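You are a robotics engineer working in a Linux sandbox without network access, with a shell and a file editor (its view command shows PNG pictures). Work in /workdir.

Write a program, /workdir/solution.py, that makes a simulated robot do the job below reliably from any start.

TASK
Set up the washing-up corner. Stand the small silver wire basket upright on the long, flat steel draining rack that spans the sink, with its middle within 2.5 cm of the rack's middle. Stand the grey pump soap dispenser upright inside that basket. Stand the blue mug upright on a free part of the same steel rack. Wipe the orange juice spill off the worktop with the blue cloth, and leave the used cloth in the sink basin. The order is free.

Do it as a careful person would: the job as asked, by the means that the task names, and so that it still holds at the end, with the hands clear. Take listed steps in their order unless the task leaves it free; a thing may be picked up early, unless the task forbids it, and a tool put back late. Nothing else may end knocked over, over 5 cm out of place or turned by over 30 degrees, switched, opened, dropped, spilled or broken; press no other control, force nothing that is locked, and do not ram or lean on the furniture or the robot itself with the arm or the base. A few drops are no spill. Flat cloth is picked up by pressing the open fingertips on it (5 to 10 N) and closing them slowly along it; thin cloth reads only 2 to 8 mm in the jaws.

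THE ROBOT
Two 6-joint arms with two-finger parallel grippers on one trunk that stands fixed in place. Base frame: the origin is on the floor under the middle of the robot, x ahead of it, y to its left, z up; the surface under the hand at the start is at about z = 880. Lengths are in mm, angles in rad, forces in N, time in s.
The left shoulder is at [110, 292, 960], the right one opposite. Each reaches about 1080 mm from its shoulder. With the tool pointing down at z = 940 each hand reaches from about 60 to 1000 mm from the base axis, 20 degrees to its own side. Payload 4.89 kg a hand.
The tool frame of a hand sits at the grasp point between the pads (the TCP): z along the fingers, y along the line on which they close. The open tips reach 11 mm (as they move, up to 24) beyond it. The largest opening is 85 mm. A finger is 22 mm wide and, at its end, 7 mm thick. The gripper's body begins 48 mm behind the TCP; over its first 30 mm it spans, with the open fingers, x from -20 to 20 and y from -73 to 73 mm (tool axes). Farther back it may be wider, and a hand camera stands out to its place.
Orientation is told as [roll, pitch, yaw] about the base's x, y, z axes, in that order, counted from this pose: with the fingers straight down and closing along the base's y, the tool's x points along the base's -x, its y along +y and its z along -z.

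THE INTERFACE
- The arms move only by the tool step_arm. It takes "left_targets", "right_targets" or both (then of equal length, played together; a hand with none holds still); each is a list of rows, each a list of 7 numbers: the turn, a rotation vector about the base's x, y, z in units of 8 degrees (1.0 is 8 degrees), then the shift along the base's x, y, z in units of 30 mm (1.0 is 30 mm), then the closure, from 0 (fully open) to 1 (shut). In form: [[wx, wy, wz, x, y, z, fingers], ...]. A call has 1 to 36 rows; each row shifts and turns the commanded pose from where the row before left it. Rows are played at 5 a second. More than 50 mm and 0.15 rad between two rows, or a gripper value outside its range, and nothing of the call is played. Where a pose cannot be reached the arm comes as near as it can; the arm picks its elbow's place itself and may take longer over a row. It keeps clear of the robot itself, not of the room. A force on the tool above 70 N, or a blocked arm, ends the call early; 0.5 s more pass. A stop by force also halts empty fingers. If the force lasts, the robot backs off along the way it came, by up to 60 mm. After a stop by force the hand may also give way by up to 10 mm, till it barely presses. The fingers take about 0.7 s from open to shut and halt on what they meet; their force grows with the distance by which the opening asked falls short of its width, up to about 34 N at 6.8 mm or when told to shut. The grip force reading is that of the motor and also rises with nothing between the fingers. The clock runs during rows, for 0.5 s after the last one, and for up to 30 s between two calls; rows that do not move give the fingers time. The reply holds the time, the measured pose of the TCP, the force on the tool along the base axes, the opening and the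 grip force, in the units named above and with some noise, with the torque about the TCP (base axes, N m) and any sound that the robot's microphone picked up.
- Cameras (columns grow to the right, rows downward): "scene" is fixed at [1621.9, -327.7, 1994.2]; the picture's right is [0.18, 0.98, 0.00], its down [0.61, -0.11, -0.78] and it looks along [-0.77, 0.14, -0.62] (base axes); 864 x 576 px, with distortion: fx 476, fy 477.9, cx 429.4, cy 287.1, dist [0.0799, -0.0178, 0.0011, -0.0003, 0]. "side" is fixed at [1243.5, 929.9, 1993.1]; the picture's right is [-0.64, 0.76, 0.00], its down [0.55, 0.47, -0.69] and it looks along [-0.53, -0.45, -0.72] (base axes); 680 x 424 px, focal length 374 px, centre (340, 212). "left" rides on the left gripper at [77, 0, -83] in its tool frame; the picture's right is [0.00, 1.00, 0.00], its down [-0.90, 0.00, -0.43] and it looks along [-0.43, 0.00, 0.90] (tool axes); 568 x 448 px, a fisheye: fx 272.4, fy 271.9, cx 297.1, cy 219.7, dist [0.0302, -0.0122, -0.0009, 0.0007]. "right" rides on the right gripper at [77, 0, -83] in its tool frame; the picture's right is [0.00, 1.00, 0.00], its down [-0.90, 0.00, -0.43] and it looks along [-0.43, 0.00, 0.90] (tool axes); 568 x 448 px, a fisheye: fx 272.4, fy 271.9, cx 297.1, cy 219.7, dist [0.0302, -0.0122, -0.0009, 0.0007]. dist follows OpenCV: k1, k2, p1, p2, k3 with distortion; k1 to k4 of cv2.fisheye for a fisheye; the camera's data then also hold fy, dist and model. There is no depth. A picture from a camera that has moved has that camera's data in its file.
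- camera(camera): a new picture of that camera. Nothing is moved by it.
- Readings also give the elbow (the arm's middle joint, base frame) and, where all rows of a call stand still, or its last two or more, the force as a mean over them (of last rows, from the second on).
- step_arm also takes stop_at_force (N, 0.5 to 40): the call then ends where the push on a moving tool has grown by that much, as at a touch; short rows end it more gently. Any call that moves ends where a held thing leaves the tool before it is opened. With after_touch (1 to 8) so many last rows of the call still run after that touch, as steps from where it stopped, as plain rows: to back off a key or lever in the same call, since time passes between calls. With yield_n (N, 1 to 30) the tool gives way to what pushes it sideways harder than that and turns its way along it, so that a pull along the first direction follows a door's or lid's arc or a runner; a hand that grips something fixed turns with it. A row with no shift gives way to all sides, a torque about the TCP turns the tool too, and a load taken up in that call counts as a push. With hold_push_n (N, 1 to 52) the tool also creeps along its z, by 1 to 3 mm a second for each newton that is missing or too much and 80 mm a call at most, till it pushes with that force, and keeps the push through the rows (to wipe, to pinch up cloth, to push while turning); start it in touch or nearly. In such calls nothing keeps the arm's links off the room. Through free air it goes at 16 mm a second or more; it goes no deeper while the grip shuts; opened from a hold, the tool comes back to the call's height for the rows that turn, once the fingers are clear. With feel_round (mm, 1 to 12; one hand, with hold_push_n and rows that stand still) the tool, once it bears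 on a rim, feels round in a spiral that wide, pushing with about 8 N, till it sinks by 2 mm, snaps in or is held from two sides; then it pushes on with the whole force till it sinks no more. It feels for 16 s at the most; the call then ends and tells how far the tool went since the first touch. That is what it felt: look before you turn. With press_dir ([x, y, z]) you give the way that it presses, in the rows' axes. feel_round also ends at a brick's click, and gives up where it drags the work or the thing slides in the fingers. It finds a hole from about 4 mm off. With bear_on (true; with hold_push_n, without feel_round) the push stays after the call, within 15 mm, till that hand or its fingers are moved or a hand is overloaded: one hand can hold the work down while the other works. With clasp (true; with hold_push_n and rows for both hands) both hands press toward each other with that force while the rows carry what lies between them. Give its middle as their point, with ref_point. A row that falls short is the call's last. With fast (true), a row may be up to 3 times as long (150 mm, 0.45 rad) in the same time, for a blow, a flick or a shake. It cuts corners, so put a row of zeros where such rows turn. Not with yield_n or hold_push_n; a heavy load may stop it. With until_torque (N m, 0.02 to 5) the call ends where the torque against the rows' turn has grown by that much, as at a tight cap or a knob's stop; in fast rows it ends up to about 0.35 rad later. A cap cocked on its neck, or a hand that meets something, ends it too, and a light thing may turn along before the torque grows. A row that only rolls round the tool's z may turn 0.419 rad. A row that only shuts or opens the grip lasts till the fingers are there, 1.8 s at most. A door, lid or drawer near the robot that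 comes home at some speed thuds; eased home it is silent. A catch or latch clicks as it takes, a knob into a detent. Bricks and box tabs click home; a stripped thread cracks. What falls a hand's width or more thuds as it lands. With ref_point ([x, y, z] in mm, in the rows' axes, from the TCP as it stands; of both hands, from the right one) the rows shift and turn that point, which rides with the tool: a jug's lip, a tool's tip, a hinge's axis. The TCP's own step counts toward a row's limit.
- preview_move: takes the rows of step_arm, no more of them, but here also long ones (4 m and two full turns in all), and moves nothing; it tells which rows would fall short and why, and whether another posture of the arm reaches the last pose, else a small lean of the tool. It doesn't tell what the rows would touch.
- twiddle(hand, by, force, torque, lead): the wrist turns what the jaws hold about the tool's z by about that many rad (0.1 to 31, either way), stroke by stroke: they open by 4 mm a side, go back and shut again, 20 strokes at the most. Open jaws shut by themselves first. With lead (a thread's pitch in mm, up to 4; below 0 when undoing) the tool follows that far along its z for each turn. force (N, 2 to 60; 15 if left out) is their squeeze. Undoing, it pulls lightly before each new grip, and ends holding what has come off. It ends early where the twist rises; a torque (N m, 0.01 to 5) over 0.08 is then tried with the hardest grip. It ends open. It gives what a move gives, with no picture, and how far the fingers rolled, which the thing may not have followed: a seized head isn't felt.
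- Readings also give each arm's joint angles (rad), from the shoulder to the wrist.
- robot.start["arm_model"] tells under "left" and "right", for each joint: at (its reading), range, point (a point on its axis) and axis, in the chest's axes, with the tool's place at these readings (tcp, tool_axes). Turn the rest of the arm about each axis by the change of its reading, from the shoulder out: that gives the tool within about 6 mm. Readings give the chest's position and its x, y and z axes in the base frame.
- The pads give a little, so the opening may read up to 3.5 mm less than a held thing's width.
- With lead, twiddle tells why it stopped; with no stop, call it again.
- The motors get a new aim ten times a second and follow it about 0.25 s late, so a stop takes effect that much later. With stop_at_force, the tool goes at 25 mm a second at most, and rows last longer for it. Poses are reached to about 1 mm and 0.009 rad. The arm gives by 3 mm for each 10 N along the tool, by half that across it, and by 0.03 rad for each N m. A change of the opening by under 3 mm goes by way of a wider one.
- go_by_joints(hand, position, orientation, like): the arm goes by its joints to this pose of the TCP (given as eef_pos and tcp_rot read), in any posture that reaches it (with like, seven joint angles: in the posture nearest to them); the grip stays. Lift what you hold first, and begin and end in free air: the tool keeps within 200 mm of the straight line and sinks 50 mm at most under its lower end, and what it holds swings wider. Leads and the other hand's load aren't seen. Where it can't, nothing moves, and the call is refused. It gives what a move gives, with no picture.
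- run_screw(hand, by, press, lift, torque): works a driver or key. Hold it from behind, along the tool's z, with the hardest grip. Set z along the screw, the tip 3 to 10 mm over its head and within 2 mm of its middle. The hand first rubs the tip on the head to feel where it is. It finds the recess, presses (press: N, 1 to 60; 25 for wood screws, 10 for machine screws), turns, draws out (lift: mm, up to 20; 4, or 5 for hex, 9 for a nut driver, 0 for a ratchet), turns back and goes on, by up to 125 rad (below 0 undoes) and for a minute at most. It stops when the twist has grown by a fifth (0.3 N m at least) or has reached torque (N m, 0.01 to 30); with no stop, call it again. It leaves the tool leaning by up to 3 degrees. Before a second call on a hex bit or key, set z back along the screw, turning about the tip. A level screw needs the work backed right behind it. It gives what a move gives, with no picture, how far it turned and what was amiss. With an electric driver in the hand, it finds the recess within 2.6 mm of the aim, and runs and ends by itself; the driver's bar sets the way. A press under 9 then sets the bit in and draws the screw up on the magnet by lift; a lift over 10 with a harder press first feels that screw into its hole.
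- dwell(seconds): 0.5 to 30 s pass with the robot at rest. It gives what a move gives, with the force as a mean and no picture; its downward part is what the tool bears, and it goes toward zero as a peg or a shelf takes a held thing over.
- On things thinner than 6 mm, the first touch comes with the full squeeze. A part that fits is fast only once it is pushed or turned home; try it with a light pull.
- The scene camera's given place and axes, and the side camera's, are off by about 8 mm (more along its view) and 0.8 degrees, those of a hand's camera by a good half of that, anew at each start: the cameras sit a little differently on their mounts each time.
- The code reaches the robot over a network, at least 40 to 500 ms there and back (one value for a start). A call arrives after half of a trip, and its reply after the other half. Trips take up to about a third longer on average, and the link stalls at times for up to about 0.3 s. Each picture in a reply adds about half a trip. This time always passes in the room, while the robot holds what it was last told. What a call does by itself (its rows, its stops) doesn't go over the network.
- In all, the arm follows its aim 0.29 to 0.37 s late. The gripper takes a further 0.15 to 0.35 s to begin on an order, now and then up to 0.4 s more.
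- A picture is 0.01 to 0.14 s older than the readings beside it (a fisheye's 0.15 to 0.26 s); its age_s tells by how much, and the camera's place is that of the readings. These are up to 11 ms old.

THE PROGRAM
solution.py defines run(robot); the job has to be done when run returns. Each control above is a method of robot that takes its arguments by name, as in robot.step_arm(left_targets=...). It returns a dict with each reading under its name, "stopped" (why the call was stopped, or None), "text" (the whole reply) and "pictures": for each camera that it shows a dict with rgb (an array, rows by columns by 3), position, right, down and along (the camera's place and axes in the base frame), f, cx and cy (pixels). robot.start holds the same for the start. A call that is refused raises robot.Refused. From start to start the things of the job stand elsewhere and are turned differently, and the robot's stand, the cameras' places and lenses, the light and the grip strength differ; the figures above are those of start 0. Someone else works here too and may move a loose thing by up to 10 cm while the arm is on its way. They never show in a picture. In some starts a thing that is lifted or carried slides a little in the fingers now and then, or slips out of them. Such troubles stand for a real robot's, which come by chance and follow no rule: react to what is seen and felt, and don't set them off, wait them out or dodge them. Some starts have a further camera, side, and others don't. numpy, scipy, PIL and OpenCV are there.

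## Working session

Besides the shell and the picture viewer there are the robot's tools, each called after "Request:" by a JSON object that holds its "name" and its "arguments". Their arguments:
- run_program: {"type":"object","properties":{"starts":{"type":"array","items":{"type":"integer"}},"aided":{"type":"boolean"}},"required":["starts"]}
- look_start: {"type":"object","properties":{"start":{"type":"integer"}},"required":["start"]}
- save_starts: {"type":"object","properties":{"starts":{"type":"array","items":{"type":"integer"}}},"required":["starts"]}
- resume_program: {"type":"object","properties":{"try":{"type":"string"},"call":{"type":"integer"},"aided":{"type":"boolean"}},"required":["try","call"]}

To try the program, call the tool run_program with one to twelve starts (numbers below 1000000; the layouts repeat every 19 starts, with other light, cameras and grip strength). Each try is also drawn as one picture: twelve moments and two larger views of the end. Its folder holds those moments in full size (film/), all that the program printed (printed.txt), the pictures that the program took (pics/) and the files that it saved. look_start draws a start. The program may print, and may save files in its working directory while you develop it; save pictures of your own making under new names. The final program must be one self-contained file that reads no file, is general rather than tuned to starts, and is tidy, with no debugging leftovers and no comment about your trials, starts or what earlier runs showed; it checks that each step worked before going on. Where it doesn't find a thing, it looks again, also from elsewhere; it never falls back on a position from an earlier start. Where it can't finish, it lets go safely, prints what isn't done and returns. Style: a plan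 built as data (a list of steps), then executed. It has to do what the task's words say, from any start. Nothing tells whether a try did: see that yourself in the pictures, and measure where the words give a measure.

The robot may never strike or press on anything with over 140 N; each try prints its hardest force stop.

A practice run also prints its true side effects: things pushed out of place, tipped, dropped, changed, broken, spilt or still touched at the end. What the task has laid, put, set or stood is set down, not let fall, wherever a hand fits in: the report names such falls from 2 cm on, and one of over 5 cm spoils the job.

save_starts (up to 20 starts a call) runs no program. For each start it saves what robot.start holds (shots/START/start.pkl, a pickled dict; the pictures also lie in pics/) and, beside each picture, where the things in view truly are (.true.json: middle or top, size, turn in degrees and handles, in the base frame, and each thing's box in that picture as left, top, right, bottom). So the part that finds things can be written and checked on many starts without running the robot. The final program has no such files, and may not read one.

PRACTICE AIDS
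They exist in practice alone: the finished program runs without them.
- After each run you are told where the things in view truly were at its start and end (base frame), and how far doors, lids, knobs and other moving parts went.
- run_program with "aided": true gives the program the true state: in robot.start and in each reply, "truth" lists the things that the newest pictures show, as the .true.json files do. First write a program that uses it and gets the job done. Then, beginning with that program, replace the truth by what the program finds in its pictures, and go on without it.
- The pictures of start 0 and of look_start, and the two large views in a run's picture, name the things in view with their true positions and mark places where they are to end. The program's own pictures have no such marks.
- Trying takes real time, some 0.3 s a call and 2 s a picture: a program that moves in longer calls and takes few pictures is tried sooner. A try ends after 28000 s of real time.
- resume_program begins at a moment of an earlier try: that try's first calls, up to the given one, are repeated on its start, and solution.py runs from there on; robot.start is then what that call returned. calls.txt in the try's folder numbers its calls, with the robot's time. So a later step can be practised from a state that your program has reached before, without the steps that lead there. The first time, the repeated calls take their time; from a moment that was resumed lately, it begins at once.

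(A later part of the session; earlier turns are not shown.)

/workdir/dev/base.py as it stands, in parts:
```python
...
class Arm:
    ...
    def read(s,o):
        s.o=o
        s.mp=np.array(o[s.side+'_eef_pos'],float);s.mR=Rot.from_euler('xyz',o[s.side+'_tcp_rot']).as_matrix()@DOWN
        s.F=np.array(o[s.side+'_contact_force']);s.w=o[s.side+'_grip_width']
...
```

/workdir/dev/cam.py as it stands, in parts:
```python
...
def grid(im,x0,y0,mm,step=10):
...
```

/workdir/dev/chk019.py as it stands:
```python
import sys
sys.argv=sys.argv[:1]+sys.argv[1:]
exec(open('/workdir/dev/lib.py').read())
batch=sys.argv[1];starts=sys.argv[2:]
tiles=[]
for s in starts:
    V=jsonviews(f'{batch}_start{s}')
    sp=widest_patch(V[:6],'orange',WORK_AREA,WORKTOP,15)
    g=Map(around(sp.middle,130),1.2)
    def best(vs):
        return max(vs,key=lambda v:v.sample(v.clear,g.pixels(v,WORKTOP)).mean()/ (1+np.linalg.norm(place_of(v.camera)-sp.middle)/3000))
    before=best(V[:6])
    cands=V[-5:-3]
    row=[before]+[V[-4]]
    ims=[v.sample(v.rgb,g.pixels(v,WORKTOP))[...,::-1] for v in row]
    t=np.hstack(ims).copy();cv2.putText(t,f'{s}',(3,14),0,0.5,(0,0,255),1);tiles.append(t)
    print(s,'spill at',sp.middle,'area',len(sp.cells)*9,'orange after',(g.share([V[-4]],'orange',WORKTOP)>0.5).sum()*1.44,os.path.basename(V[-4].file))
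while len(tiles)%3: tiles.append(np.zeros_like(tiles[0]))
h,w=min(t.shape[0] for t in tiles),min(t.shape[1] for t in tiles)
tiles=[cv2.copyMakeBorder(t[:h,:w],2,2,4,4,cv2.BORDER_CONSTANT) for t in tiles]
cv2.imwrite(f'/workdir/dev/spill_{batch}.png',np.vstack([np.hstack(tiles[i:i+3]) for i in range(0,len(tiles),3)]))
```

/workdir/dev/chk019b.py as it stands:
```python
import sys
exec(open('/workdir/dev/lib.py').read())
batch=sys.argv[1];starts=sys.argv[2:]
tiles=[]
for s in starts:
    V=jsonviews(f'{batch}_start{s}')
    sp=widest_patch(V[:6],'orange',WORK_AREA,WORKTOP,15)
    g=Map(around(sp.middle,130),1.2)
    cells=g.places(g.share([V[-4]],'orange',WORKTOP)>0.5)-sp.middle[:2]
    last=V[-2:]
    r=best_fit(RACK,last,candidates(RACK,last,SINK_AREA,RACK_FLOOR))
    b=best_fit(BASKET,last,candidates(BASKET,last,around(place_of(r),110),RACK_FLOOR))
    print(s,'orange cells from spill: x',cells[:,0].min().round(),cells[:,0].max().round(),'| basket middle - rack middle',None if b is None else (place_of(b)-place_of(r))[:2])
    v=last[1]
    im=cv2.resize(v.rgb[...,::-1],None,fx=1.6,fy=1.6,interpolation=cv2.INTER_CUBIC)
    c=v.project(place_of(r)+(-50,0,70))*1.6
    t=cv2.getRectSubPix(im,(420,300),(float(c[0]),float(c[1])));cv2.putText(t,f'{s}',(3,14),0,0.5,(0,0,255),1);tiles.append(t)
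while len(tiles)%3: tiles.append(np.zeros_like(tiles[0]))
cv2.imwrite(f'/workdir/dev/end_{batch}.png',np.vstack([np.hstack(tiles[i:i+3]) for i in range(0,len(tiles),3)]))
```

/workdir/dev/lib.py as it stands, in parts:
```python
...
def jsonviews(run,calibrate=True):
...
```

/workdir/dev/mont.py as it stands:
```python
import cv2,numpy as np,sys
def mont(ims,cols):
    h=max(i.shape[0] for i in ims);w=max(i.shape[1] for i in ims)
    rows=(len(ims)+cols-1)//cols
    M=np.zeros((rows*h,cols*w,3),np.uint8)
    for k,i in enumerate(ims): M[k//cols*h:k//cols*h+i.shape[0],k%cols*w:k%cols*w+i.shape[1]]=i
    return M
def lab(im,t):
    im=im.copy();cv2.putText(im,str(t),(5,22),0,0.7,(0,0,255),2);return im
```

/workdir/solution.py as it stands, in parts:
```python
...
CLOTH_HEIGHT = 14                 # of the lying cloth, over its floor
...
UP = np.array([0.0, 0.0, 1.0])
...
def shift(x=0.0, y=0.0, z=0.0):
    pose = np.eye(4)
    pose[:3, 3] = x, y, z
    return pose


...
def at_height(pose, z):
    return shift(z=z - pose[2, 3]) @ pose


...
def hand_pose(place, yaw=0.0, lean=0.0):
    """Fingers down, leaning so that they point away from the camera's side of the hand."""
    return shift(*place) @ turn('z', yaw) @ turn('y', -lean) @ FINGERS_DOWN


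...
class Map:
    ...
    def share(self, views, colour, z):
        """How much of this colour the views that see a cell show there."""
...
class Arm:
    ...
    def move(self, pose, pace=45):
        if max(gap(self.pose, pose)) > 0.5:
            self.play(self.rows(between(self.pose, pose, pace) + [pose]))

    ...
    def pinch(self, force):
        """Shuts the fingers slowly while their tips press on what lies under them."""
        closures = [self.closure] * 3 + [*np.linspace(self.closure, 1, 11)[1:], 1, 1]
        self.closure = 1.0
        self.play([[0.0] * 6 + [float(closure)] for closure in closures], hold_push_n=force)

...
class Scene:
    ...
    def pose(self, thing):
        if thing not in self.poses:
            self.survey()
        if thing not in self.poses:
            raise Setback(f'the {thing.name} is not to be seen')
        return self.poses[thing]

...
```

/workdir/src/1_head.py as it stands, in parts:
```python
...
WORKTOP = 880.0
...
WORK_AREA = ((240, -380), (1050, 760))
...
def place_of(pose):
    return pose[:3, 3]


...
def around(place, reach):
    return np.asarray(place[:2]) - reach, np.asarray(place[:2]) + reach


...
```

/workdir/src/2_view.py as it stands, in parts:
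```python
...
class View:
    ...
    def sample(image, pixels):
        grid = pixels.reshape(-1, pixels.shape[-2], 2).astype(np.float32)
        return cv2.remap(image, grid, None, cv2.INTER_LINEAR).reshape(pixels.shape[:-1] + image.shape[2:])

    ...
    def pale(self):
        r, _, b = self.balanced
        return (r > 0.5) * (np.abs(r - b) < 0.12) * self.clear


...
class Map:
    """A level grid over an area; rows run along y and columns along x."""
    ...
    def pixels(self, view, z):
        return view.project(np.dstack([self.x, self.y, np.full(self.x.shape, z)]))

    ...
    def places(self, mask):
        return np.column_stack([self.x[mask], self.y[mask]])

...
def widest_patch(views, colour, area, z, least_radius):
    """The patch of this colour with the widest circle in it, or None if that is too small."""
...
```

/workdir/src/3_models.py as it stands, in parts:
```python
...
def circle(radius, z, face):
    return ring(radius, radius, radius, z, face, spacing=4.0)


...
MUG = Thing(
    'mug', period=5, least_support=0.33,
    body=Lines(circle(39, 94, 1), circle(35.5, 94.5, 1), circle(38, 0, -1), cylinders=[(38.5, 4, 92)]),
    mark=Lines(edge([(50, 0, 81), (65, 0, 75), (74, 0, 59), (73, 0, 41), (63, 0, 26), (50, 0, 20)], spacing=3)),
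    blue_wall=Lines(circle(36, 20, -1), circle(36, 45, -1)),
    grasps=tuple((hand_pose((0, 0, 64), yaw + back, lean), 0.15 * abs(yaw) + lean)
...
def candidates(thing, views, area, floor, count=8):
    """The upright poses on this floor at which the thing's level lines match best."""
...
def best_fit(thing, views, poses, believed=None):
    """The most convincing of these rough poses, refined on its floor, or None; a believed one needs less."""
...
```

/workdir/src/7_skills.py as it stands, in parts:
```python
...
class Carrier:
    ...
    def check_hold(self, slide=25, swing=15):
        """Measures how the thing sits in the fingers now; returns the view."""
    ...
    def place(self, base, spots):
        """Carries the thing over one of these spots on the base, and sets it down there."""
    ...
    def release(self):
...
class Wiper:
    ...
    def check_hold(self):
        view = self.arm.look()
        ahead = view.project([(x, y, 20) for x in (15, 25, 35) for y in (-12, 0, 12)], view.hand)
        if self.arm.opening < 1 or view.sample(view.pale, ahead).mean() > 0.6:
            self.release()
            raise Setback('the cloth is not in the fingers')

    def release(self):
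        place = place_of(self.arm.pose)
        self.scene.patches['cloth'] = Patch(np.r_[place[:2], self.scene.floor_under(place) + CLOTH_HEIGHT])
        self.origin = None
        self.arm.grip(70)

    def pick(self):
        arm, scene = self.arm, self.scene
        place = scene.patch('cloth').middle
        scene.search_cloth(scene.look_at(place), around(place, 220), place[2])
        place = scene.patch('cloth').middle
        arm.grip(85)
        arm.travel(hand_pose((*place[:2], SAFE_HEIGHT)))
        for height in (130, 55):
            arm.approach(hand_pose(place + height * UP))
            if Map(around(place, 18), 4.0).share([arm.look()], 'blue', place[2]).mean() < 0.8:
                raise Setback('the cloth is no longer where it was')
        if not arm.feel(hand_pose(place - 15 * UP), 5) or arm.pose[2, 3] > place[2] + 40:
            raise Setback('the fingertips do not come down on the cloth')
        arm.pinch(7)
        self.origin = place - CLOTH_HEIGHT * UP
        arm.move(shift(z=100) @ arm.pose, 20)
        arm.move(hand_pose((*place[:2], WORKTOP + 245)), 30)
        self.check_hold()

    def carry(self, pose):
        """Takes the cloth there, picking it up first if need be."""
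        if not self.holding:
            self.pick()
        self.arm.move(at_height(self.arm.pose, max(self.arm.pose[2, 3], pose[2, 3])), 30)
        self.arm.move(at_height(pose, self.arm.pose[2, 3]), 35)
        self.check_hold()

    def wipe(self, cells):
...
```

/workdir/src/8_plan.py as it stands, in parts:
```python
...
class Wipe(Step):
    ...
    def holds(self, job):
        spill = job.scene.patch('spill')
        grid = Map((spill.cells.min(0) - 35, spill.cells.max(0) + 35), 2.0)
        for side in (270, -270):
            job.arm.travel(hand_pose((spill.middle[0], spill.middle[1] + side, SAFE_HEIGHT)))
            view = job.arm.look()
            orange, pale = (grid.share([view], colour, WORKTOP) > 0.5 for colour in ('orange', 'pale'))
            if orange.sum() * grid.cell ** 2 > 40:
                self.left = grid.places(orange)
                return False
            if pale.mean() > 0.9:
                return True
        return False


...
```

```bash
cd /workdir; cat > dev/chk019c.py <<'E'
import sys
exec(open('/workdir/dev/lib.py').read())
for s,p0 in ((201,(807,382)),(209,(768,226))):
    V=jsonviews(f'019_start{s}')
    for v in V[20:]:
        if np.linalg.norm(place_of(v.hand)[:2]-p0)<330:
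            m=best_fit(MUG,[v],candidates(MUG,[v],around(np.array(p0),130),WORKTOP))
            print(s,os.path.basename(v.file),'hand',place_of(v.hand),'mug',None if m is None else place_of(m))
E
python3 dev/chk019c.py
```

```text
201 123_left.png hand [ 583.3  416.5 1077.5] mug None
201 125_left.png hand [ 692.5  550.1 1075.6] mug [811.2 379.3 880. ]
201 140_left.png hand [ 661.   549.6 1222.6] mug [808.7 381.9 880. ]
201 143_left.png hand [ 665.4  660.3 1236.5] mug [809.5 381.2 880. ]
201 149_left.png hand [ 771.5  383.7 1222. ] mug [807.2 381.5 880. ]
201 153_left.png hand [ 773.9  482.9 1236.4] mug [807.2 382.9 880. ]
201 160_left.png hand [ 806.   382.6 1014.8] mug [867.2 339.6 880. ]
201 168_left.png hand [ 770.1  384.4 1222.3] mug [865.7 339.  880. ]
201 172_left.png hand [ 772.2  483.8 1236.5] mug [865.8 339.1 880. ]
201 179_left.png hand [ 851.8  352.5 1013. ] mug [865.  338.3 880. ]
201 181_left.png hand [856.2 347.2 989.8] mug [865.7 338.6 880. ]
201 185_left.png hand [ 864.3  337.8 1025.2] mug None
201 201_left.png hand [ 574.8  549.1 1205.6] mug None
201 266_left.png hand [ 737.9  548.3 1205.6] mug [882.4 246.3 880. ]
201 270_left.png hand [ 646.8  661.2 1236.2] mug [883.  244.8 880. ]
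209 122_left.png hand [ 583.7  416.9 1076.1] mug [768.  224.9 880. ]
209 138_left.png hand [ 754.3  545.7 1191. ] mug [764.9 225.6 880. ]
209 148_left.png hand [ 733.7  223.9 1207.7] mug [766.2 226.7 880. ]
209 153_left.png hand [ 728.5  322.  1224.1] mug [765.2 226.  880. ]
209 160_left.png hand [ 743.3  253.  1005. ] mug [758.1 300.2 880. ]
209 167_left.png hand [ 731.7  223.3 1208.2] mug [756.6 299.9 880. ]
209 172_left.png hand [ 726.3  321.8 1223.4] mug [756.4 299.5 880. ]
209 179_left.png hand [ 756.5  300.7 1014.3] mug [883.5 246.  880. ]
209 181_left.png hand [756.7 300.2 991.9] mug [758.3 299.6 880. ]
209 188_left.png hand [ 757.8  299.7 1024.3] mug None
209 272_left.png hand [ 737.   541.8 1191.4] mug [881.8 243.6 880. ]
```

```bash
cd /workdir; S="212 213 214 215 216 217 218 219 220 221 222 223"; (python3 dev/chk019.py 020 $S > /tmp/a.txt 2>&1 &) ; python3 dev/chk019b.py 020 $S; sleep 3; cat /tmp/a.txt; sed -n '175,243p' runs/020_start213/calls.txt | cut -c1-170; ls runs/020_start213/pics | grep png | tail -22 | tr '\n' ' '
```

```text
212 orange cells from spill: x 98.0 129.0 | basket middle - rack middle [-1.3  0.7]
213 orange cells from spill: x 99.0 129.0 | basket middle - rack middle [0.1 0.6]
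214 orange cells from spill: x 97.0 129.0 | basket middle - rack middle [-2.   0.2]
215 orange cells from spill: x 98.0 129.0 | basket middle - rack middle [-2.1 -0. ]
216 orange cells from spill: x 98.0 129.0 | basket middle - rack middle [-0.8  1.7]
217 orange cells from spill: x 96.0 129.0 | basket middle - rack middle [-0.4  1. ]
218 orange cells from spill: x 96.0 129.0 | basket middle - rack middle [1.5 0.9]
219 orange cells from spill: x 98.0 129.0 | basket middle - rack middle [-1.1  1.2]
220 orange cells from spill: x 97.0 129.0 | basket middle - rack middle [-1.1  0.7]
221 orange cells from spill: x 97.0 129.0 | basket middle - rack middle [-2.1  1.4]
222 orange cells from spill: x 98.0 129.0 | basket middle - rack middle [-0.3  0.2]
223 orange cells from spill: x 98.0 129.0 | basket middle - rack middle [-1.3  1.6]
212 spill at [477. 319. 880.] area 3672 orange after 574.56 244_left.png
213 spill at [378. 268. 880.] area 3456 orange after 249.12 263_left.png
214 spill at [378. 265. 880.] area 3690 orange after 514.0799999999999 232_left.png
215 spill at [378. 316. 880.] area 3654 orange after 599.04 253_left.png
216 spill at [378. 316. 880.] area 3816 orange after 623.52 240_left.png
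217 spill at [381. 313. 880.] area 3834 orange after 819.36 240_left.png
218 spill at [378. 313. 880.] area 3780 orange after 836.64 237_left.png
219 spill at [378. 313. 880.] area 3636 orange after 457.91999999999996 233_left.png
220 spill at [378. 316. 880.] area 3699 orange after 728.64 234_left.png
221 spill at [378. 316. 880.] area 3654 orange after 676.8 236_left.png
222 spill at [378. 316. 880.] area 3717 orange after 745.92 234_left.png
223 spill at [378. 265. 880.] area 3699 orange after 767.52 239_left.png
175 319.5 s preview_move
176 322.7 s step_arm
177 323.9 s step_arm
178 324.1 s camera
179 326.0 s step_arm
180 329.2 s step_arm
181 336.6 s step_arm
182 336.7 s camera
183 338.6 s step_arm
184 338.8 s preview_move
185 338.9 s preview_move
186 340.1 s step_arm
187 341.3 s step_arm
188 341.5 s camera
189 341.7 s preview_move
190 344.9 s step_arm
191 346.1 s step_arm
192 346.2 s camera
193 347.4 s step_arm
194 350.5 s step_arm
195 351.7 s step_arm
196 359.1 s step_arm
197 359.3 s camera
198 363.1 s step_arm
199 363.3 s camera
200 366.6 s step_arm
201 396.8 s step_arm
202 399.0 s step_arm
203 400.7 s step_arm
204 400.9 s camera
205 404.4 s step_arm
206 404.6 s camera
207 407.3 s step_arm
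208 409.8 s step_arm
209 411.0 s step_arm
210 413.8 s step_arm
211 416.6 s step_arm
212 417.8 s step_arm
213 420.5 s step_arm
214 423.3 s step_arm
215 424.5 s step_arm
216 427.3 s step_arm
217 430.1 s step_arm
218 432.6 s step_arm
219 433.8 s step_arm
220 436.4 s step_arm
221 437.6 s step_arm
222 437.8 s camera
223 439.1 s step_arm
224 442.1 s step_arm
225 442.2 s camera
226 444.9 s step_arm
227 452.9 s step_arm
228 456.3 s step_arm
229 458.1 s step_arm
230 460.5 s step_arm
231 463.1 s step_arm
232 464.2 s step_arm
233 465.6 s step_arm
234 466.8 s step_arm
235 467.0 s camera
236 467.2 s preview_move
237 469.8 s step_arm
238 470.9 s step_arm
239 471.1 s camera
240 471.4 s preview_move
241 474.9 s step_arm
242 476.1 s step_arm
243 476.3 s camera
161_left.png 163_left.png 176_left.png 181_left.png 186_left.png 191_left.png 196_left.png 199_left.png 206_left.png 211_left.png 215_left.png 222_left.png 226_left.png 231_left.png 234_left.png 240_left.png 242_left.png 259_left.png 263_left.png 274_left.png 278_left.png 282_left.png 
```

View /workdir/dev/spill_020.png

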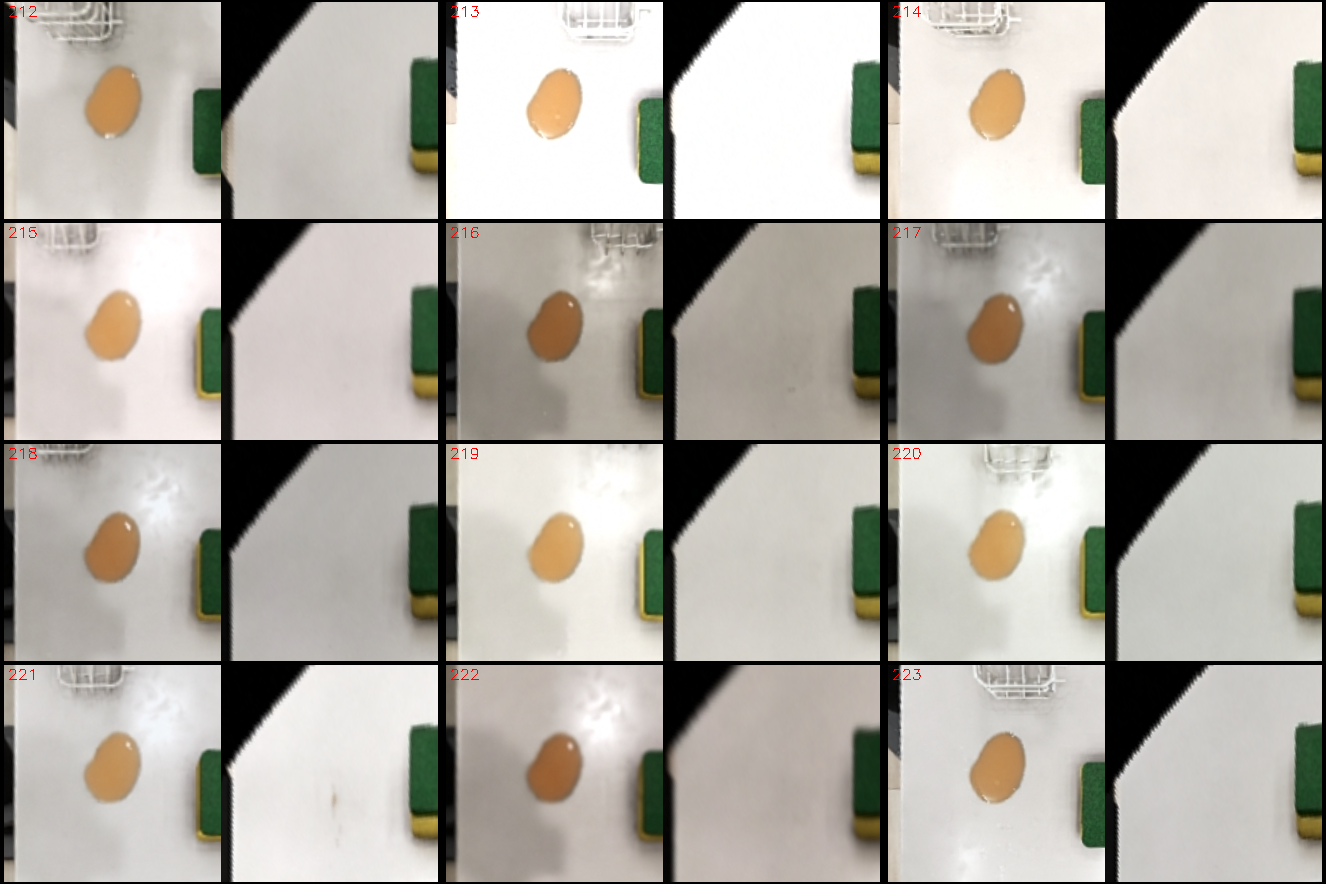

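View /workdir/dev/end_020.png

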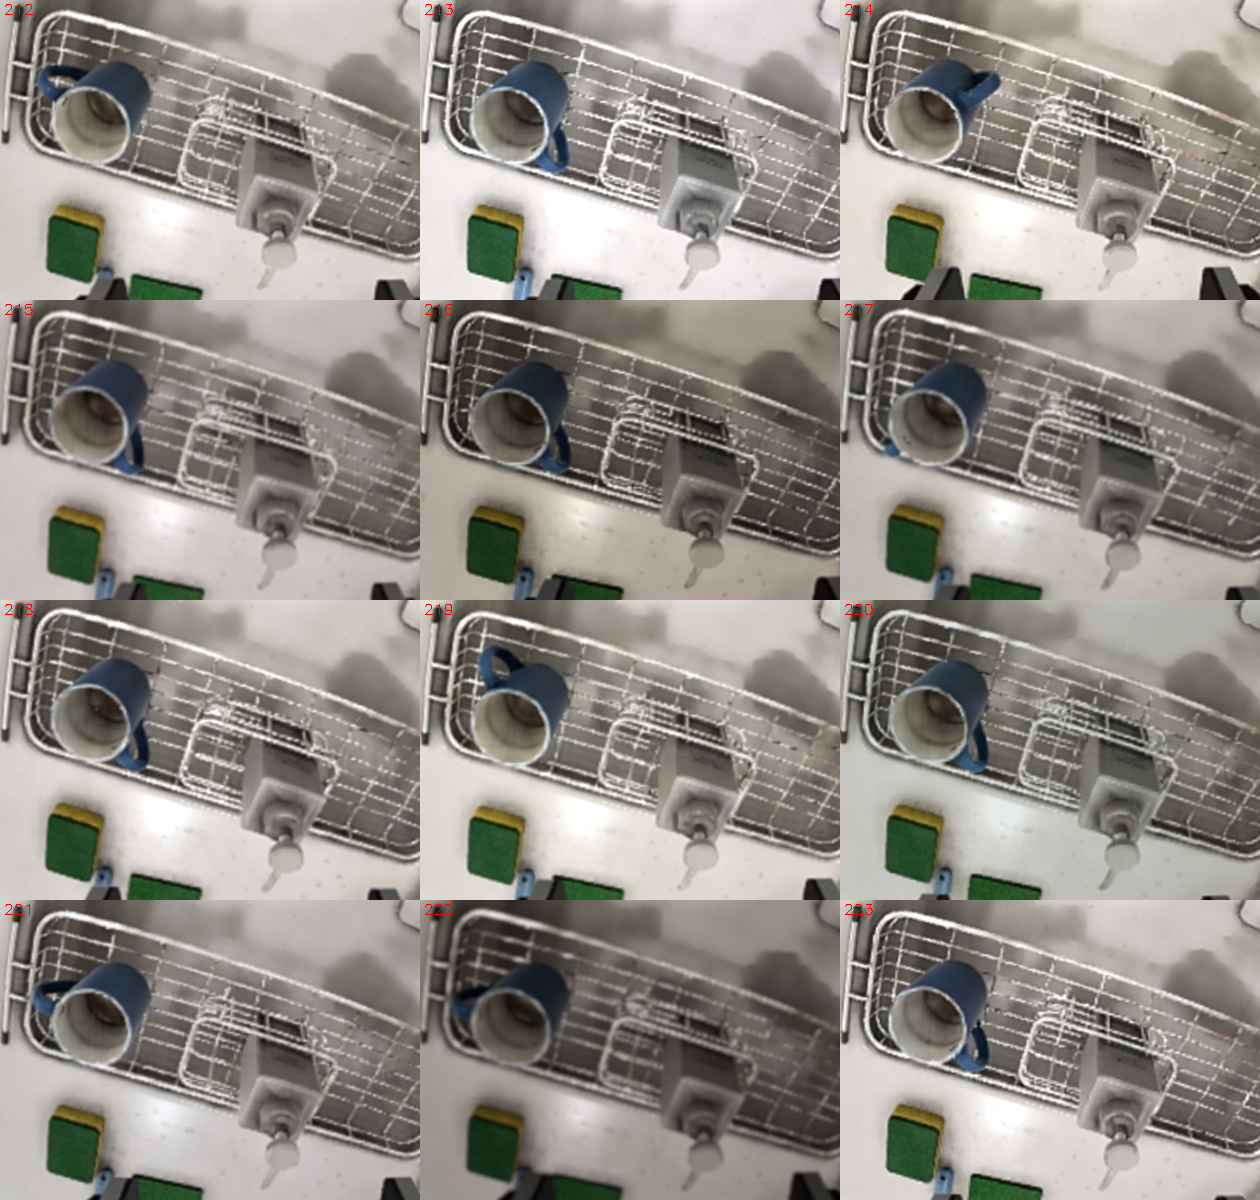

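```bash
cd /workdir; sed -n '150,176p' runs/020_start213/calls.txt | tr '\n' ';'; python3 - <<'E'
exec(open('/workdir/dev/lib.py').read())
V=jsonviews('020_start213')
ims=[]
for v in V:
    n=int(os.path.basename(v.file)[:3])
    if 186<=n<=259:
        im=cv2.resize(v.rgb[...,::-1],None,fx=.6,fy=.6,interpolation=cv2.INTER_AREA).copy()
        cv2.putText(im,f'{n} {np.round(place_of(v.hand))}',(3,14),0,0.45,(0,0,255),1);ims.append(im)
while len(ims)%4: ims.append(np.zeros_like(ims[0]))
cv2.imwrite('/workdir/dev/cloth213.png',np.vstack([np.hstack(ims[i:i+4]) for i in range(0,len(ims),4)]))
E
```

```text
150 272.7 s step_arm;151 272.9 s camera;152 278.6 s preview_move;153 278.7 s preview_move;154 283.6 s step_arm;155 284.8 s step_arm;156 285.0 s camera;157 285.2 s preview_move;158 288.4 s step_arm;159 289.6 s step_arm;160 289.8 s camera;161 290.9 s step_arm;162 294.1 s step_arm;163 295.3 s step_arm;164 302.7 s step_arm;165 302.8 s camera;166 306.8 s step_arm;167 306.9 s camera;168 310.4 s step_arm;169 315.3 s step_arm;170 317.6 s step_arm;171 317.8 s preview_move;172 317.9 s preview_move;173 319.1 s step_arm;174 319.3 s camera;175 319.5 s preview_move;176 322.7 s step_arm;
```

```bash
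cd /workdir; python3 - <<'E'
exec(open('/workdir/dev/lib.py').read())
rows=[]
for run in ['020_start221','020_start216','019_start210','019_start208','020_start213']:
    V=jsonviews(run)
    sp=widest_patch(V[:6],'orange',WORK_AREA,WORKTOP,15)
    g=Map(around(sp.middle,80),0.6)
    v=V[-4];px=g.pixels(v,WORKTOP)
    im=v.sample(v.rgb,px)[...,::-1]
    r,gg,b=v.balanced
    t=v.sample(((r-b)/(r+.1)).astype(np.float32),px);t=t-np.median(t)
    print(run,'max tint',t.max().round(3),'area>0.03',((t>.03).sum()*.36).round(),'area>0.06',((t>.06).sum()*.36).round(),'area>.1',((t>.1).sum()*.36).round())
    tt=cv2.cvtColor(np.clip(128+t*1200,0,255).astype(np.uint8),cv2.COLOR_GRAY2BGR)
    for c in sp.cells[::7]: cv2.circle(tt,tuple(((c-g.low)/.6).astype(int).tolist()),0,(0,0,255),-1)
    col=np.vstack([im,tt]).copy();cv2.putText(col,run,(3,14),0,.5,(0,0,255),1);rows.append(col)
h,w=min(r.shape[0] for r in rows),min(r.shape[1] for r in rows)
cv2.imwrite('/workdir/dev/streak.png',np.hstack([r[:h,:w] for r in rows]))
E
```

```text
020_start221 max tint 0.092 area>0.03 213.0 area>0.06 77.0 area>.1 0.0
020_start216 max tint 0.029 area>0.03 0.0 area>0.06 0.0 area>.1 0.0
019_start210 max tint 0.038 area>0.03 22.0 area>0.06 0.0 area>.1 0.0
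019_start208 max tint 0.018 area>0.03 0.0 area>0.06 0.0 area>.1 0.0
020_start213 max tint 0.001 area>0.03 0.0 area>0.06 0.0 area>.1 0.0
```

View /workdir/dev/streak.png

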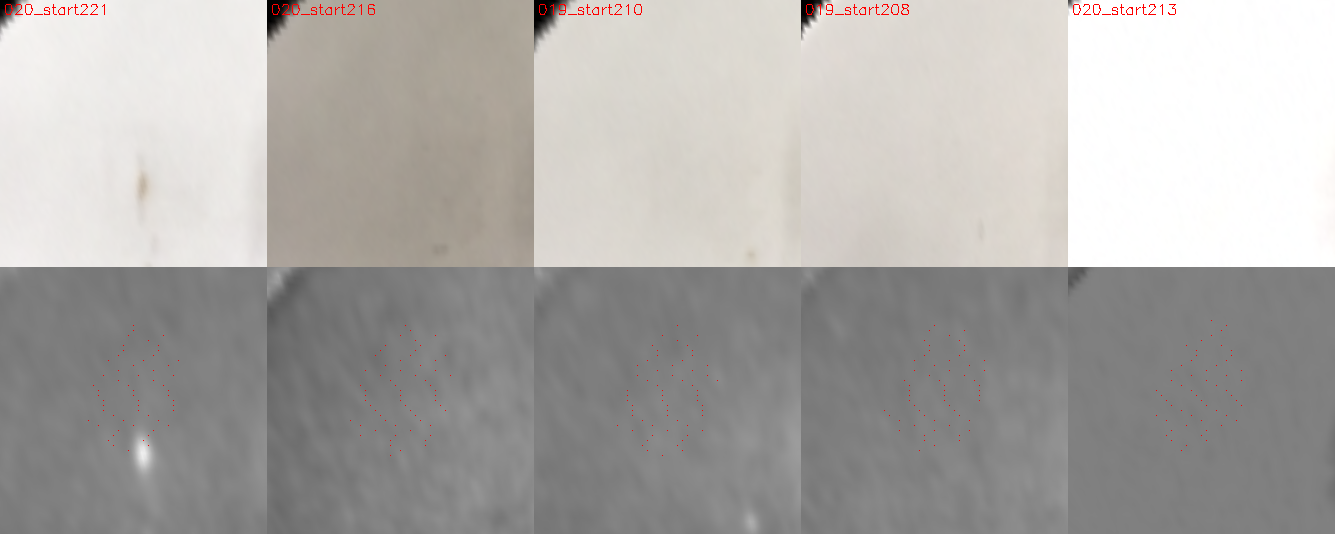

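View /workdir/dev/cloth213.png

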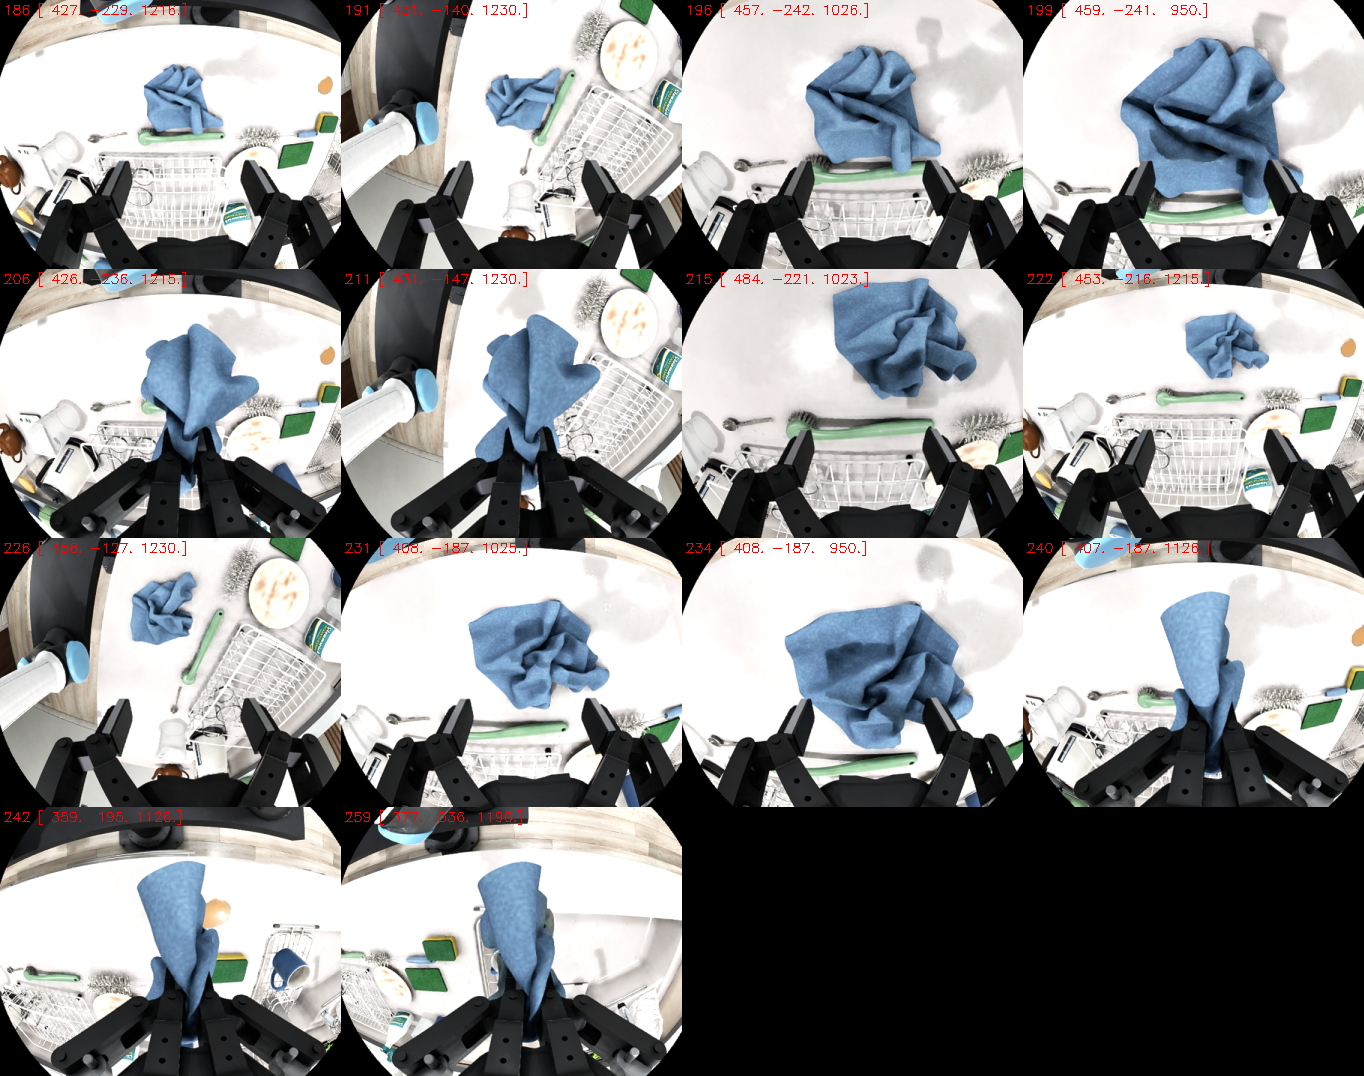

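```bash
cd /workdir; cp solution.py dev/solution_019.py; grep -n "def orange" -B1 -A8 src/*.py; grep -ln "class Wiper" src/*.py; grep -ln "class Wipe(" src/*.py; cat dev/build.sh
python3 - <<'E'
exec(open('/workdir/dev/lib.py').read())
from multiprocessing import Pool
def one(run):
    V=jsonviews(run,calibrate=False)
    sp=widest_patch(V[:6],'orange',WORK_AREA,WORKTOP,15)
    if sp is None: return run+' no spill'
    g=Map((sp.cells.min(0)-35,sp.cells.max(0)+35),2.0)
    v=V[-4];r,gg,b=v.balanced;v.warmth=((r-b)/(r+.1)*v.clear).astype(np.float32)
    t=g.share([v],'warmth',WORKTOP);m=np.median(t);d=t-max(m,0)
    return f'{run} median {m:.3f} max {d.max():.3f} areas>.03/.04/.05: {(d>.03).sum()*4} {(d>.04).sum()*4} {(d>.05).sum()*4}'
runs=[os.path.basename(p) for b in ('011','018','019','020') for p in sorted(glob.glob(f'/workdir/runs/{b}_start*'))]
for r in runs: print(one(r))
E
```

```text
src/2_view.py-94-    @cached_property
src/2_view.py:95:    def orange(self):
src/2_view.py-96-        """Yellow counts too where the red is overexposed."""
src/2_view.py-97-        r, g, b = self.balanced
src/2_view.py-98-        hue = (g - b) / np.maximum(r - b, 1e-3)
src/2_view.py-99-        fitting = (hue > 0.25) & ((hue < 0.8) | (self.rgb[..., 0] > 245))
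src/2_view.py-100-        return np.clip(((r - b) / (r + 0.1) - 0.13) / 0.1, 0, 1) * fitting * self.clear
src/2_view.py-101-
src/2_view.py-102-    @cached_property
src/2_view.py-103-    def pale(self):
src/7_skills.py
src/8_plan.py
#!/bin/bash
# build.sh            -> final solution;  build.sh "0,1,2,3" -> with the dev hook and these steps
cd /workdir; cat src/*.py > solution.py
if [ -n "$1" ]; then cat dev/hook.py >> solution.py; echo "_STEPS = ($1,)" >> solution.py; fi
python -c "import solution"; rm -rf __pycache__; wc -l solution.py
011_start100 median -0.004 max 0.004 areas>.03/.04/.05: 0 0 0
011_start101 median -0.001 max 0.005 areas>.03/.04/.05: 0 0 0
011_start102 median -0.002 max 0.004 areas>.03/.04/.05: 0 0 0
011_start103 median -0.002 max 0.007 areas>.03/.04/.05: 0 0 0
011_start104 median -0.001 max 0.000 areas>.03/.04/.05: 0 0 0
011_start105 median -0.002 max 0.005 areas>.03/.04/.05: 0 0 0
011_start106 median -0.003 max 0.014 areas>.03/.04/.05: 0 0 0
011_start107 median -0.004 max 0.001 areas>.03/.04/.05: 0 0 0
011_start108 median 0.000 max 0.012 areas>.03/.04/.05: 0 0 0
011_start109 median -0.001 max 0.000 areas>.03/.04/.05: 0 0 0
011_start110 median 0.003 max 0.011 areas>.03/.04/.05: 0 0 0
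011_start111 median 0.001 max 0.016 areas>.03/.04/.05: 0 0 0
018_start1001 median 0.000 max 0.011 areas>.03/.04/.05: 0 0 0
018_start1017 median 0.000 max 0.013 areas>.03/.04/.05: 0 0 0
018_start1033 median -0.000 max 0.000 areas>.03/.04/.05: 0 0 0
018_start104 median -0.001 max 0.000 areas>.03/.04/.05: 0 0 0
018_start1070 median -0.001 max 0.004 areas>.03/.04/.05: 0 0 0
018_start1086 median -0.003 max 0.003 areas>.03/.04/.05: 0 0 0
018_start15 median -0.022 max 0.000 areas>.03/.04/.05: 0 0 0
018_start47 median -0.008 max 0.005 areas>.03/.04/.05: 0 0 0
019_start200 median -0.000 max 0.007 areas>.03/.04/.05: 0 0 0
019_start201 median 0.000 max 0.015 areas>.03/.04/.05: 0 0 0
019_start202 median -0.006 max 0.004 areas>.03/.04/.05: 0 0 0
019_start203 median 0.000 max 0.009 areas>.03/.04/.05: 0 0 0
019_start204 median -0.000 max 0.005 areas>.03/.04/.05: 0 0 0
019_start205 median -0.015 max 0.000 areas>.03/.04/.05: 0 0 0
019_start206 median 0.002 max 0.012 areas>.03/.04/.05: 0 0 0
019_start207 median 0.001 max 0.007 areas>.03/.04/.05: 0 0 0
019_start208 median -0.001 max 0.010 areas>.03/.04/.05: 0 0 0
019_start209 median 0.000 max 0.013 areas>.03/.04/.05: 0 0 0
019_start210 median 0.000 max 0.015 areas>.03/.04/.05: 0 0 0
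019_start211 median 0.000 max 0.020 areas>.03/.04/.05: 0 0 0
020_start212 median 0.000 max 0.011 areas>.03/.04/.05: 0 0 0
020_start213 median -0.001 max 0.000 areas>.03/.04/.05: 0 0 0
020_start214 median -0.008 max 0.000 areas>.03/.04/.05: 0 0 0
020_start215 median 0.000 max 0.008 areas>.03/.04/.05: 0 0 0
020_start216 median -0.000 max 0.012 areas>.03/.04/.05: 0 0 0
020_start217 median 0.003 max 0.011 areas>.03/.04/.05: 0 0 0
020_start218 median 0.000 max 0.012 areas>.03/.04/.05: 0 0 0
020_start219 median 0.000 max 0.012 areas>.03/.04/.05: 0 0 0
020_start220 median 0.000 max 0.013 areas>.03/.04/.05: 0 0 0
020_start221 median -0.008 max 0.080 areas>.03/.04/.05: 152 112 80
020_start222 median 0.001 max 0.012 areas>.03/.04/.05: 0 0 0
020_start223 median -0.001 max 0.011 areas>.03/.04/.05: 0 0 0
```

```bash
cd /workdir; python3 - <<'E'
def sub(f,a,b):
    s=open(f).read(); assert s.count(a)==1,(f,a); open(f,'w').write(s.replace(a,b))
sub('src/2_view.py','''    @cached_property
    def orange(self):
''','''    @cached_property
    def warmth(self):
        r, _, b = self.balanced
        return (r - b) / (r + 0.1) * self.clear

    @cached_property
    def orange(self):
''')
sub('src/2_view.py','''        return np.clip(((r - b) / (r + 0.1) - 0.13) / 0.1, 0, 1) * fitting * self.clear
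''','''        return np.clip((self.warmth - 0.13) / 0.1, 0, 1) * fitting
''')
sub('src/8_plan.py','''            orange, pale = (grid.share([view], colour, WORKTOP) > 0.5 for colour in ('orange', 'pale'))
            if orange.sum() * grid.cell ** 2 > 40:
                self.left = grid.places(orange)
                return False
            if pale.mean() > 0.9:
''','''            warmth, pale = (grid.share([view], colour, WORKTOP) for colour in ('warmth', 'pale'))
            smeared = warmth > max(np.median(warmth), 0) + 0.04
            if smeared.sum() * grid.cell ** 2 > 40:
                self.left = grid.places(smeared)
                return False
            if (pale > 0.5).mean() > 0.9:
''')
sub('src/7_skills.py','''        arm.pinch(7)
        self.origin = place - CLOTH_HEIGHT * UP
        arm.move(shift(z=100) @ arm.pose, 20)
        arm.move(hand_pose((*place[:2], WORKTOP + 245)), 30)
        self.check_hold()
''','''        try:
            arm.pinch(7)
        except Setback:
            self.release()
            raise
        self.origin = place - CLOTH_HEIGHT * UP
        arm.move(shift(z=100) @ arm.pose, 20)
        arm.move(hand_pose((*place[:2], WORKTOP + 245)), 30)
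''')
sub('src/7_skills.py','''        self.arm.move(at_height(self.arm.pose, max(self.arm.pose[2, 3], pose[2, 3])), 30)
        self.arm.move(at_height(pose, self.arm.pose[2, 3]), 35)
''','''        self.arm.move(at_height(self.arm.pose, max(self.arm.pose[2, 3], pose[2, 3])), 30)
        self.check_hold()
        self.arm.move(at_height(pose, self.arm.pose[2, 3]), 35)
''')
E
dev/build.sh; diff dev/solution_019.py solution.py
```

```text
1284 solution.py
209a210,214
>     def warmth(self):
>         r, _, b = self.balanced
>         return (r - b) / (r + 0.1) * self.clear
> 
>     @cached_property
215c220
<         return np.clip(((r - b) / (r + 0.1) - 0.13) / 0.1, 0, 1) * fitting * self.clear
---
>         return np.clip((self.warmth - 0.13) / 0.1, 0, 1) * fitting
1065c1070,1074
<         arm.pinch(7)
---
>         try:
>             arm.pinch(7)
>         except Setback:
>             self.release()
>             raise
1069d1077
<         self.check_hold()
1075a1084
>         self.check_hold()
1198,1200c1207,1210
<             orange, pale = (grid.share([view], colour, WORKTOP) > 0.5 for colour in ('orange', 'pale'))
<             if orange.sum() * grid.cell ** 2 > 40:
<                 self.left = grid.places(orange)
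---
>             warmth, pale = (grid.share([view], colour, WORKTOP) for colour in ('warmth', 'pale'))
>             smeared = warmth > max(np.median(warmth), 0) + 0.04
>             if smeared.sum() * grid.cell ** 2 > 40:
>                 self.left = grid.places(smeared)
1202c1212
<             if pale.mean() > 0.9:
---
>             if (pale > 0.5).mean() > 0.9:
```

Request:
{"name": "run_program", "arguments": {"starts": [213,221]}}

```text
start 213: the program ran to its end; ended at 422 s after 233 calls; force stops 0; side effects: none; picture: runs/021_start213/film.png
truly, at the start (base frame, mm): wire sponge basket top [435.0, 83.0, 884.0], turned -90.0 degrees; wire draining rack top [686.0, 495.0, 849.0], turned -90.0 degrees; soap dispenser middle [370.0, -30.0, 959.0], turned -90.0 degrees; mug middle [770.0, 252.0, 927.0], turned -90.0 degrees; dish cloth middle [449.0, -234.0, 896.0], its own corners [[412.0, -189.0, 881.0], [379.0, -265.0, 881.0], [521.0, -283.0, 881.0], [525.0, -113.0, 892.0]], 29% lying open; sink top [590.0, 830.0, 683.0], turned -90.0 degrees; soap pump middle [366.0, -30.0, 1073.0], slid to -0.0 (shut 0.0, open 12.0); pump collar middle [370.0, -30.0, 973.0], turned -90.0 degrees; sponge middle [510.0, 300.0, 896.0]; bottle brush middle [553.0, 100.0, 912.0], turned -90.0 degrees; scouring pad middle [645.0, 195.0, 885.0], turned -86.0 degrees; dish brush middle [557.0, -230.0, 900.0], turned -91.0 degrees; steel flask middle [867.0, 580.0, 1021.0], turned -89.0 degrees; side plate middle [690.0, 10.0, 890.0], turned -90.0 degrees
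truly, at the end (base frame, mm): wire sponge basket top [720.0, 499.0, 854.0], turned 0.0 degrees; wire draining rack top [687.0, 495.0, 849.0], turned -90.0 degrees; soap dispenser middle [703.0, 500.0, 934.0], turned 0.0 degrees; mug middle [529.0, 481.0, 897.0], turned -53.0 degrees; dish cloth middle [571.0, 780.0, 703.0], its own corners [[544.0, 823.0, 684.0], [521.0, 771.0, 685.0], [604.0, 747.0, 684.0], [597.0, 783.0, 683.0]], 16% lying open; sink top [590.0, 830.0, 683.0], turned -90.0 degrees; soap pump middle [703.0, 496.0, 1048.0], slid to -0.0 (shut 0.0, open 12.0); pump collar middle [703.0, 500.0, 948.0], turned 0.0 degrees; outer shelf hook middle [836.0, 658.0, 1036.0], slid to 0.0 (shut 0.0, open -15.0); steel flask middle [867.0, 580.0, 1021.0], turned -89.0 degrees; inner shelf hook middle [836.0, 698.0, 1036.0], slid to 0.0 (shut 0.0, open -40.0); green spout cover middle [830.0, 797.0, 1057.0], turned to 175.9 degrees (shut 0.0, open 176.0); spout seal middle [878.0, 693.0, 1027.0], turned -90.0 degrees; sealing ring middle [884.0, 691.0, 1024.0], turned -90.0 degrees; tap spout middle [773.0, 884.0, 1063.0], turned to 0.0 degrees (shut 0.0, open -50.0); flask lid with green cover middle [889.0, 796.0, 1044.0], turned -91.0 degrees
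truly, parts that move: soap pump slides from 0 (shut) to 12 (open) mm: -0 at the start, -0 to -0 on the way, -0 at the end; yellow spout cover turns from 0 (shut) to 176 (open) degrees: -0 at the start, -0 to -0 on the way, -0 at the end; outer shelf hook slides from 0 (shut) to -15 (open) mm: 0 at the start, 0 to 0 on the way, 0 at the end; inner shelf hook slides from 0 (shut) to -40 (open) mm: 0 at the start, 0 to 0 on the way, 0 at the end; bottle holder slides from 0 (shut) to 350 (open) mm: 0.1 at the start, 0.1 to 0.1 on the way, 0.1 at the end; spray bottle trigger turns from 0 (shut) to 20 (open) degrees: -0 at the start, -0 to -0 on the way, -0 at the end; yellow cover release button slides from 0 (shut) to 3 (open) mm: -0 at the start, -0 to -0 on the way, -0 at the end; green spout cover turns from 0 (shut) to 176 (open) degrees: 175.9 at the start, 175.9 to 175.9 on the way, 175.9 at the end
stand the mug on a free part of the rack: the mug is no longer where it was

start 221: the program ran to its end; ended at 403 s after 221 calls; force stops 0; side effects: none; picture: runs/021_start221/film.png
truly, at the start (base frame, mm): wire sponge basket top [354.0, 123.0, 884.0], turned -90.0 degrees; wire draining rack top [687.0, 545.0, 849.0], turned -90.0 degrees; soap dispenser middle [370.0, 20.0, 959.0], turned -90.0 degrees; mug middle [836.0, 379.0, 927.0], turned -138.0 degrees; dish cloth middle [449.0, -184.0, 896.0], its own corners [[412.0, -139.0, 881.0], [379.0, -215.0, 881.0], [521.0, -233.0, 881.0], [525.0, -63.0, 892.0]], 29% lying open; sink top [590.0, 880.0, 683.0], turned -90.0 degrees; soap pump middle [366.0, 20.0, 1073.0], slid to -0.0 (shut 0.0, open 12.0); pump collar middle [370.0, 20.0, 973.0], turned -90.0 degrees; sponge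 middle [510.0, 350.0, 896.0]; bottle brush middle [553.0, 150.0, 912.0], turned -90.0 degrees; scouring pad middle [645.0, 245.0, 885.0], turned -86.0 degrees; dish brush middle [557.0, -180.0, 900.0], turned -91.0 degrees; side plate middle [690.0, 60.0, 890.0], turned -90.0 degrees; yellow spout cover middle [878.0, 249.0, 1097.0], turned to -0.0 degrees (shut 0.0, open 176.0)
truly, at the end (base frame, mm): wire sponge basket top [721.0, 548.0, 854.0], turned 1.0 degrees; wire draining rack top [687.0, 545.0, 849.0], turned -90.0 degrees; soap dispenser middle [705.0, 549.0, 934.0], turned 0.0 degrees; mug middle [502.0, 547.0, 897.0], turned 179.0 degrees; dish cloth middle [579.0, 832.0, 702.0], its own corners [[547.0, 887.0, 684.0], [529.0, 826.0, 685.0], [608.0, 795.0, 684.0], [622.0, 832.0, 684.0]], 16% lying open; sink top [590.0, 880.0, 683.0], turned -90.0 degrees; soap pump middle [705.0, 545.0, 1048.0], slid to -0.0 (shut 0.0, open 12.0); pump collar middle [705.0, 549.0, 948.0], turned 0.0 degrees; outer shelf hook middle [837.0, 708.0, 1036.0], slid to 0.0 (shut 0.0, open -15.0); steel flask middle [867.0, 630.0, 1021.0], turned -89.0 degrees; inner shelf hook middle [837.0, 748.0, 1036.0], slid to 0.0 (shut 0.0, open -40.0); green spout cover middle [830.0, 846.0, 1057.0], turned to 175.9 degrees (shut 0.0, open 176.0); spout seal middle [878.0, 743.0, 1027.0], turned -90.0 degrees; sealing ring middle [885.0, 741.0, 1024.0], turned -90.0 degrees; tap spout middle [774.0, 934.0, 1063.0], turned to 0.0 degrees (shut 0.0, open -50.0); flask lid with green cover middle [889.0, 845.0, 1044.0], turned -91.0 degrees
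truly, parts that move: soap pump slides from 0 (shut) to 12 (open) mm: -0 at the start, -0 to -0 on the way, -0 at the end; yellow spout cover turns from 0 (shut) to 176 (open) degrees: -0 at the start, -0 to -0 on the way, -0 at the end; yellow cover release button slides from 0 (shut) to 3 (open) mm: -0 at the start, -0 to -0 on the way, -0 at the end; outer shelf hook slides from 0 (shut) to -15 (open) mm: 0 at the start, 0 to 0 on the way, 0 at the end; inner shelf hook slides from 0 (shut) to -40 (open) mm: 0 at the start, 0 to 0 on the way, 0 at the end; bottle holder slides from 0 (shut) to 350 (open) mm: 0.1 at the start, 0.1 to 0.1 on the way, 0.1 at the end; spray bottle trigger turns from 0 (shut) to 20 (open) degrees: -0 at the start, -0 to -0 on the way, -0 at the end; green spout cover turns from 0 (shut) to 176 (open) degrees: 175.9 at the start, 175.9 to 175.9 on the way, 175.9 at the end
```

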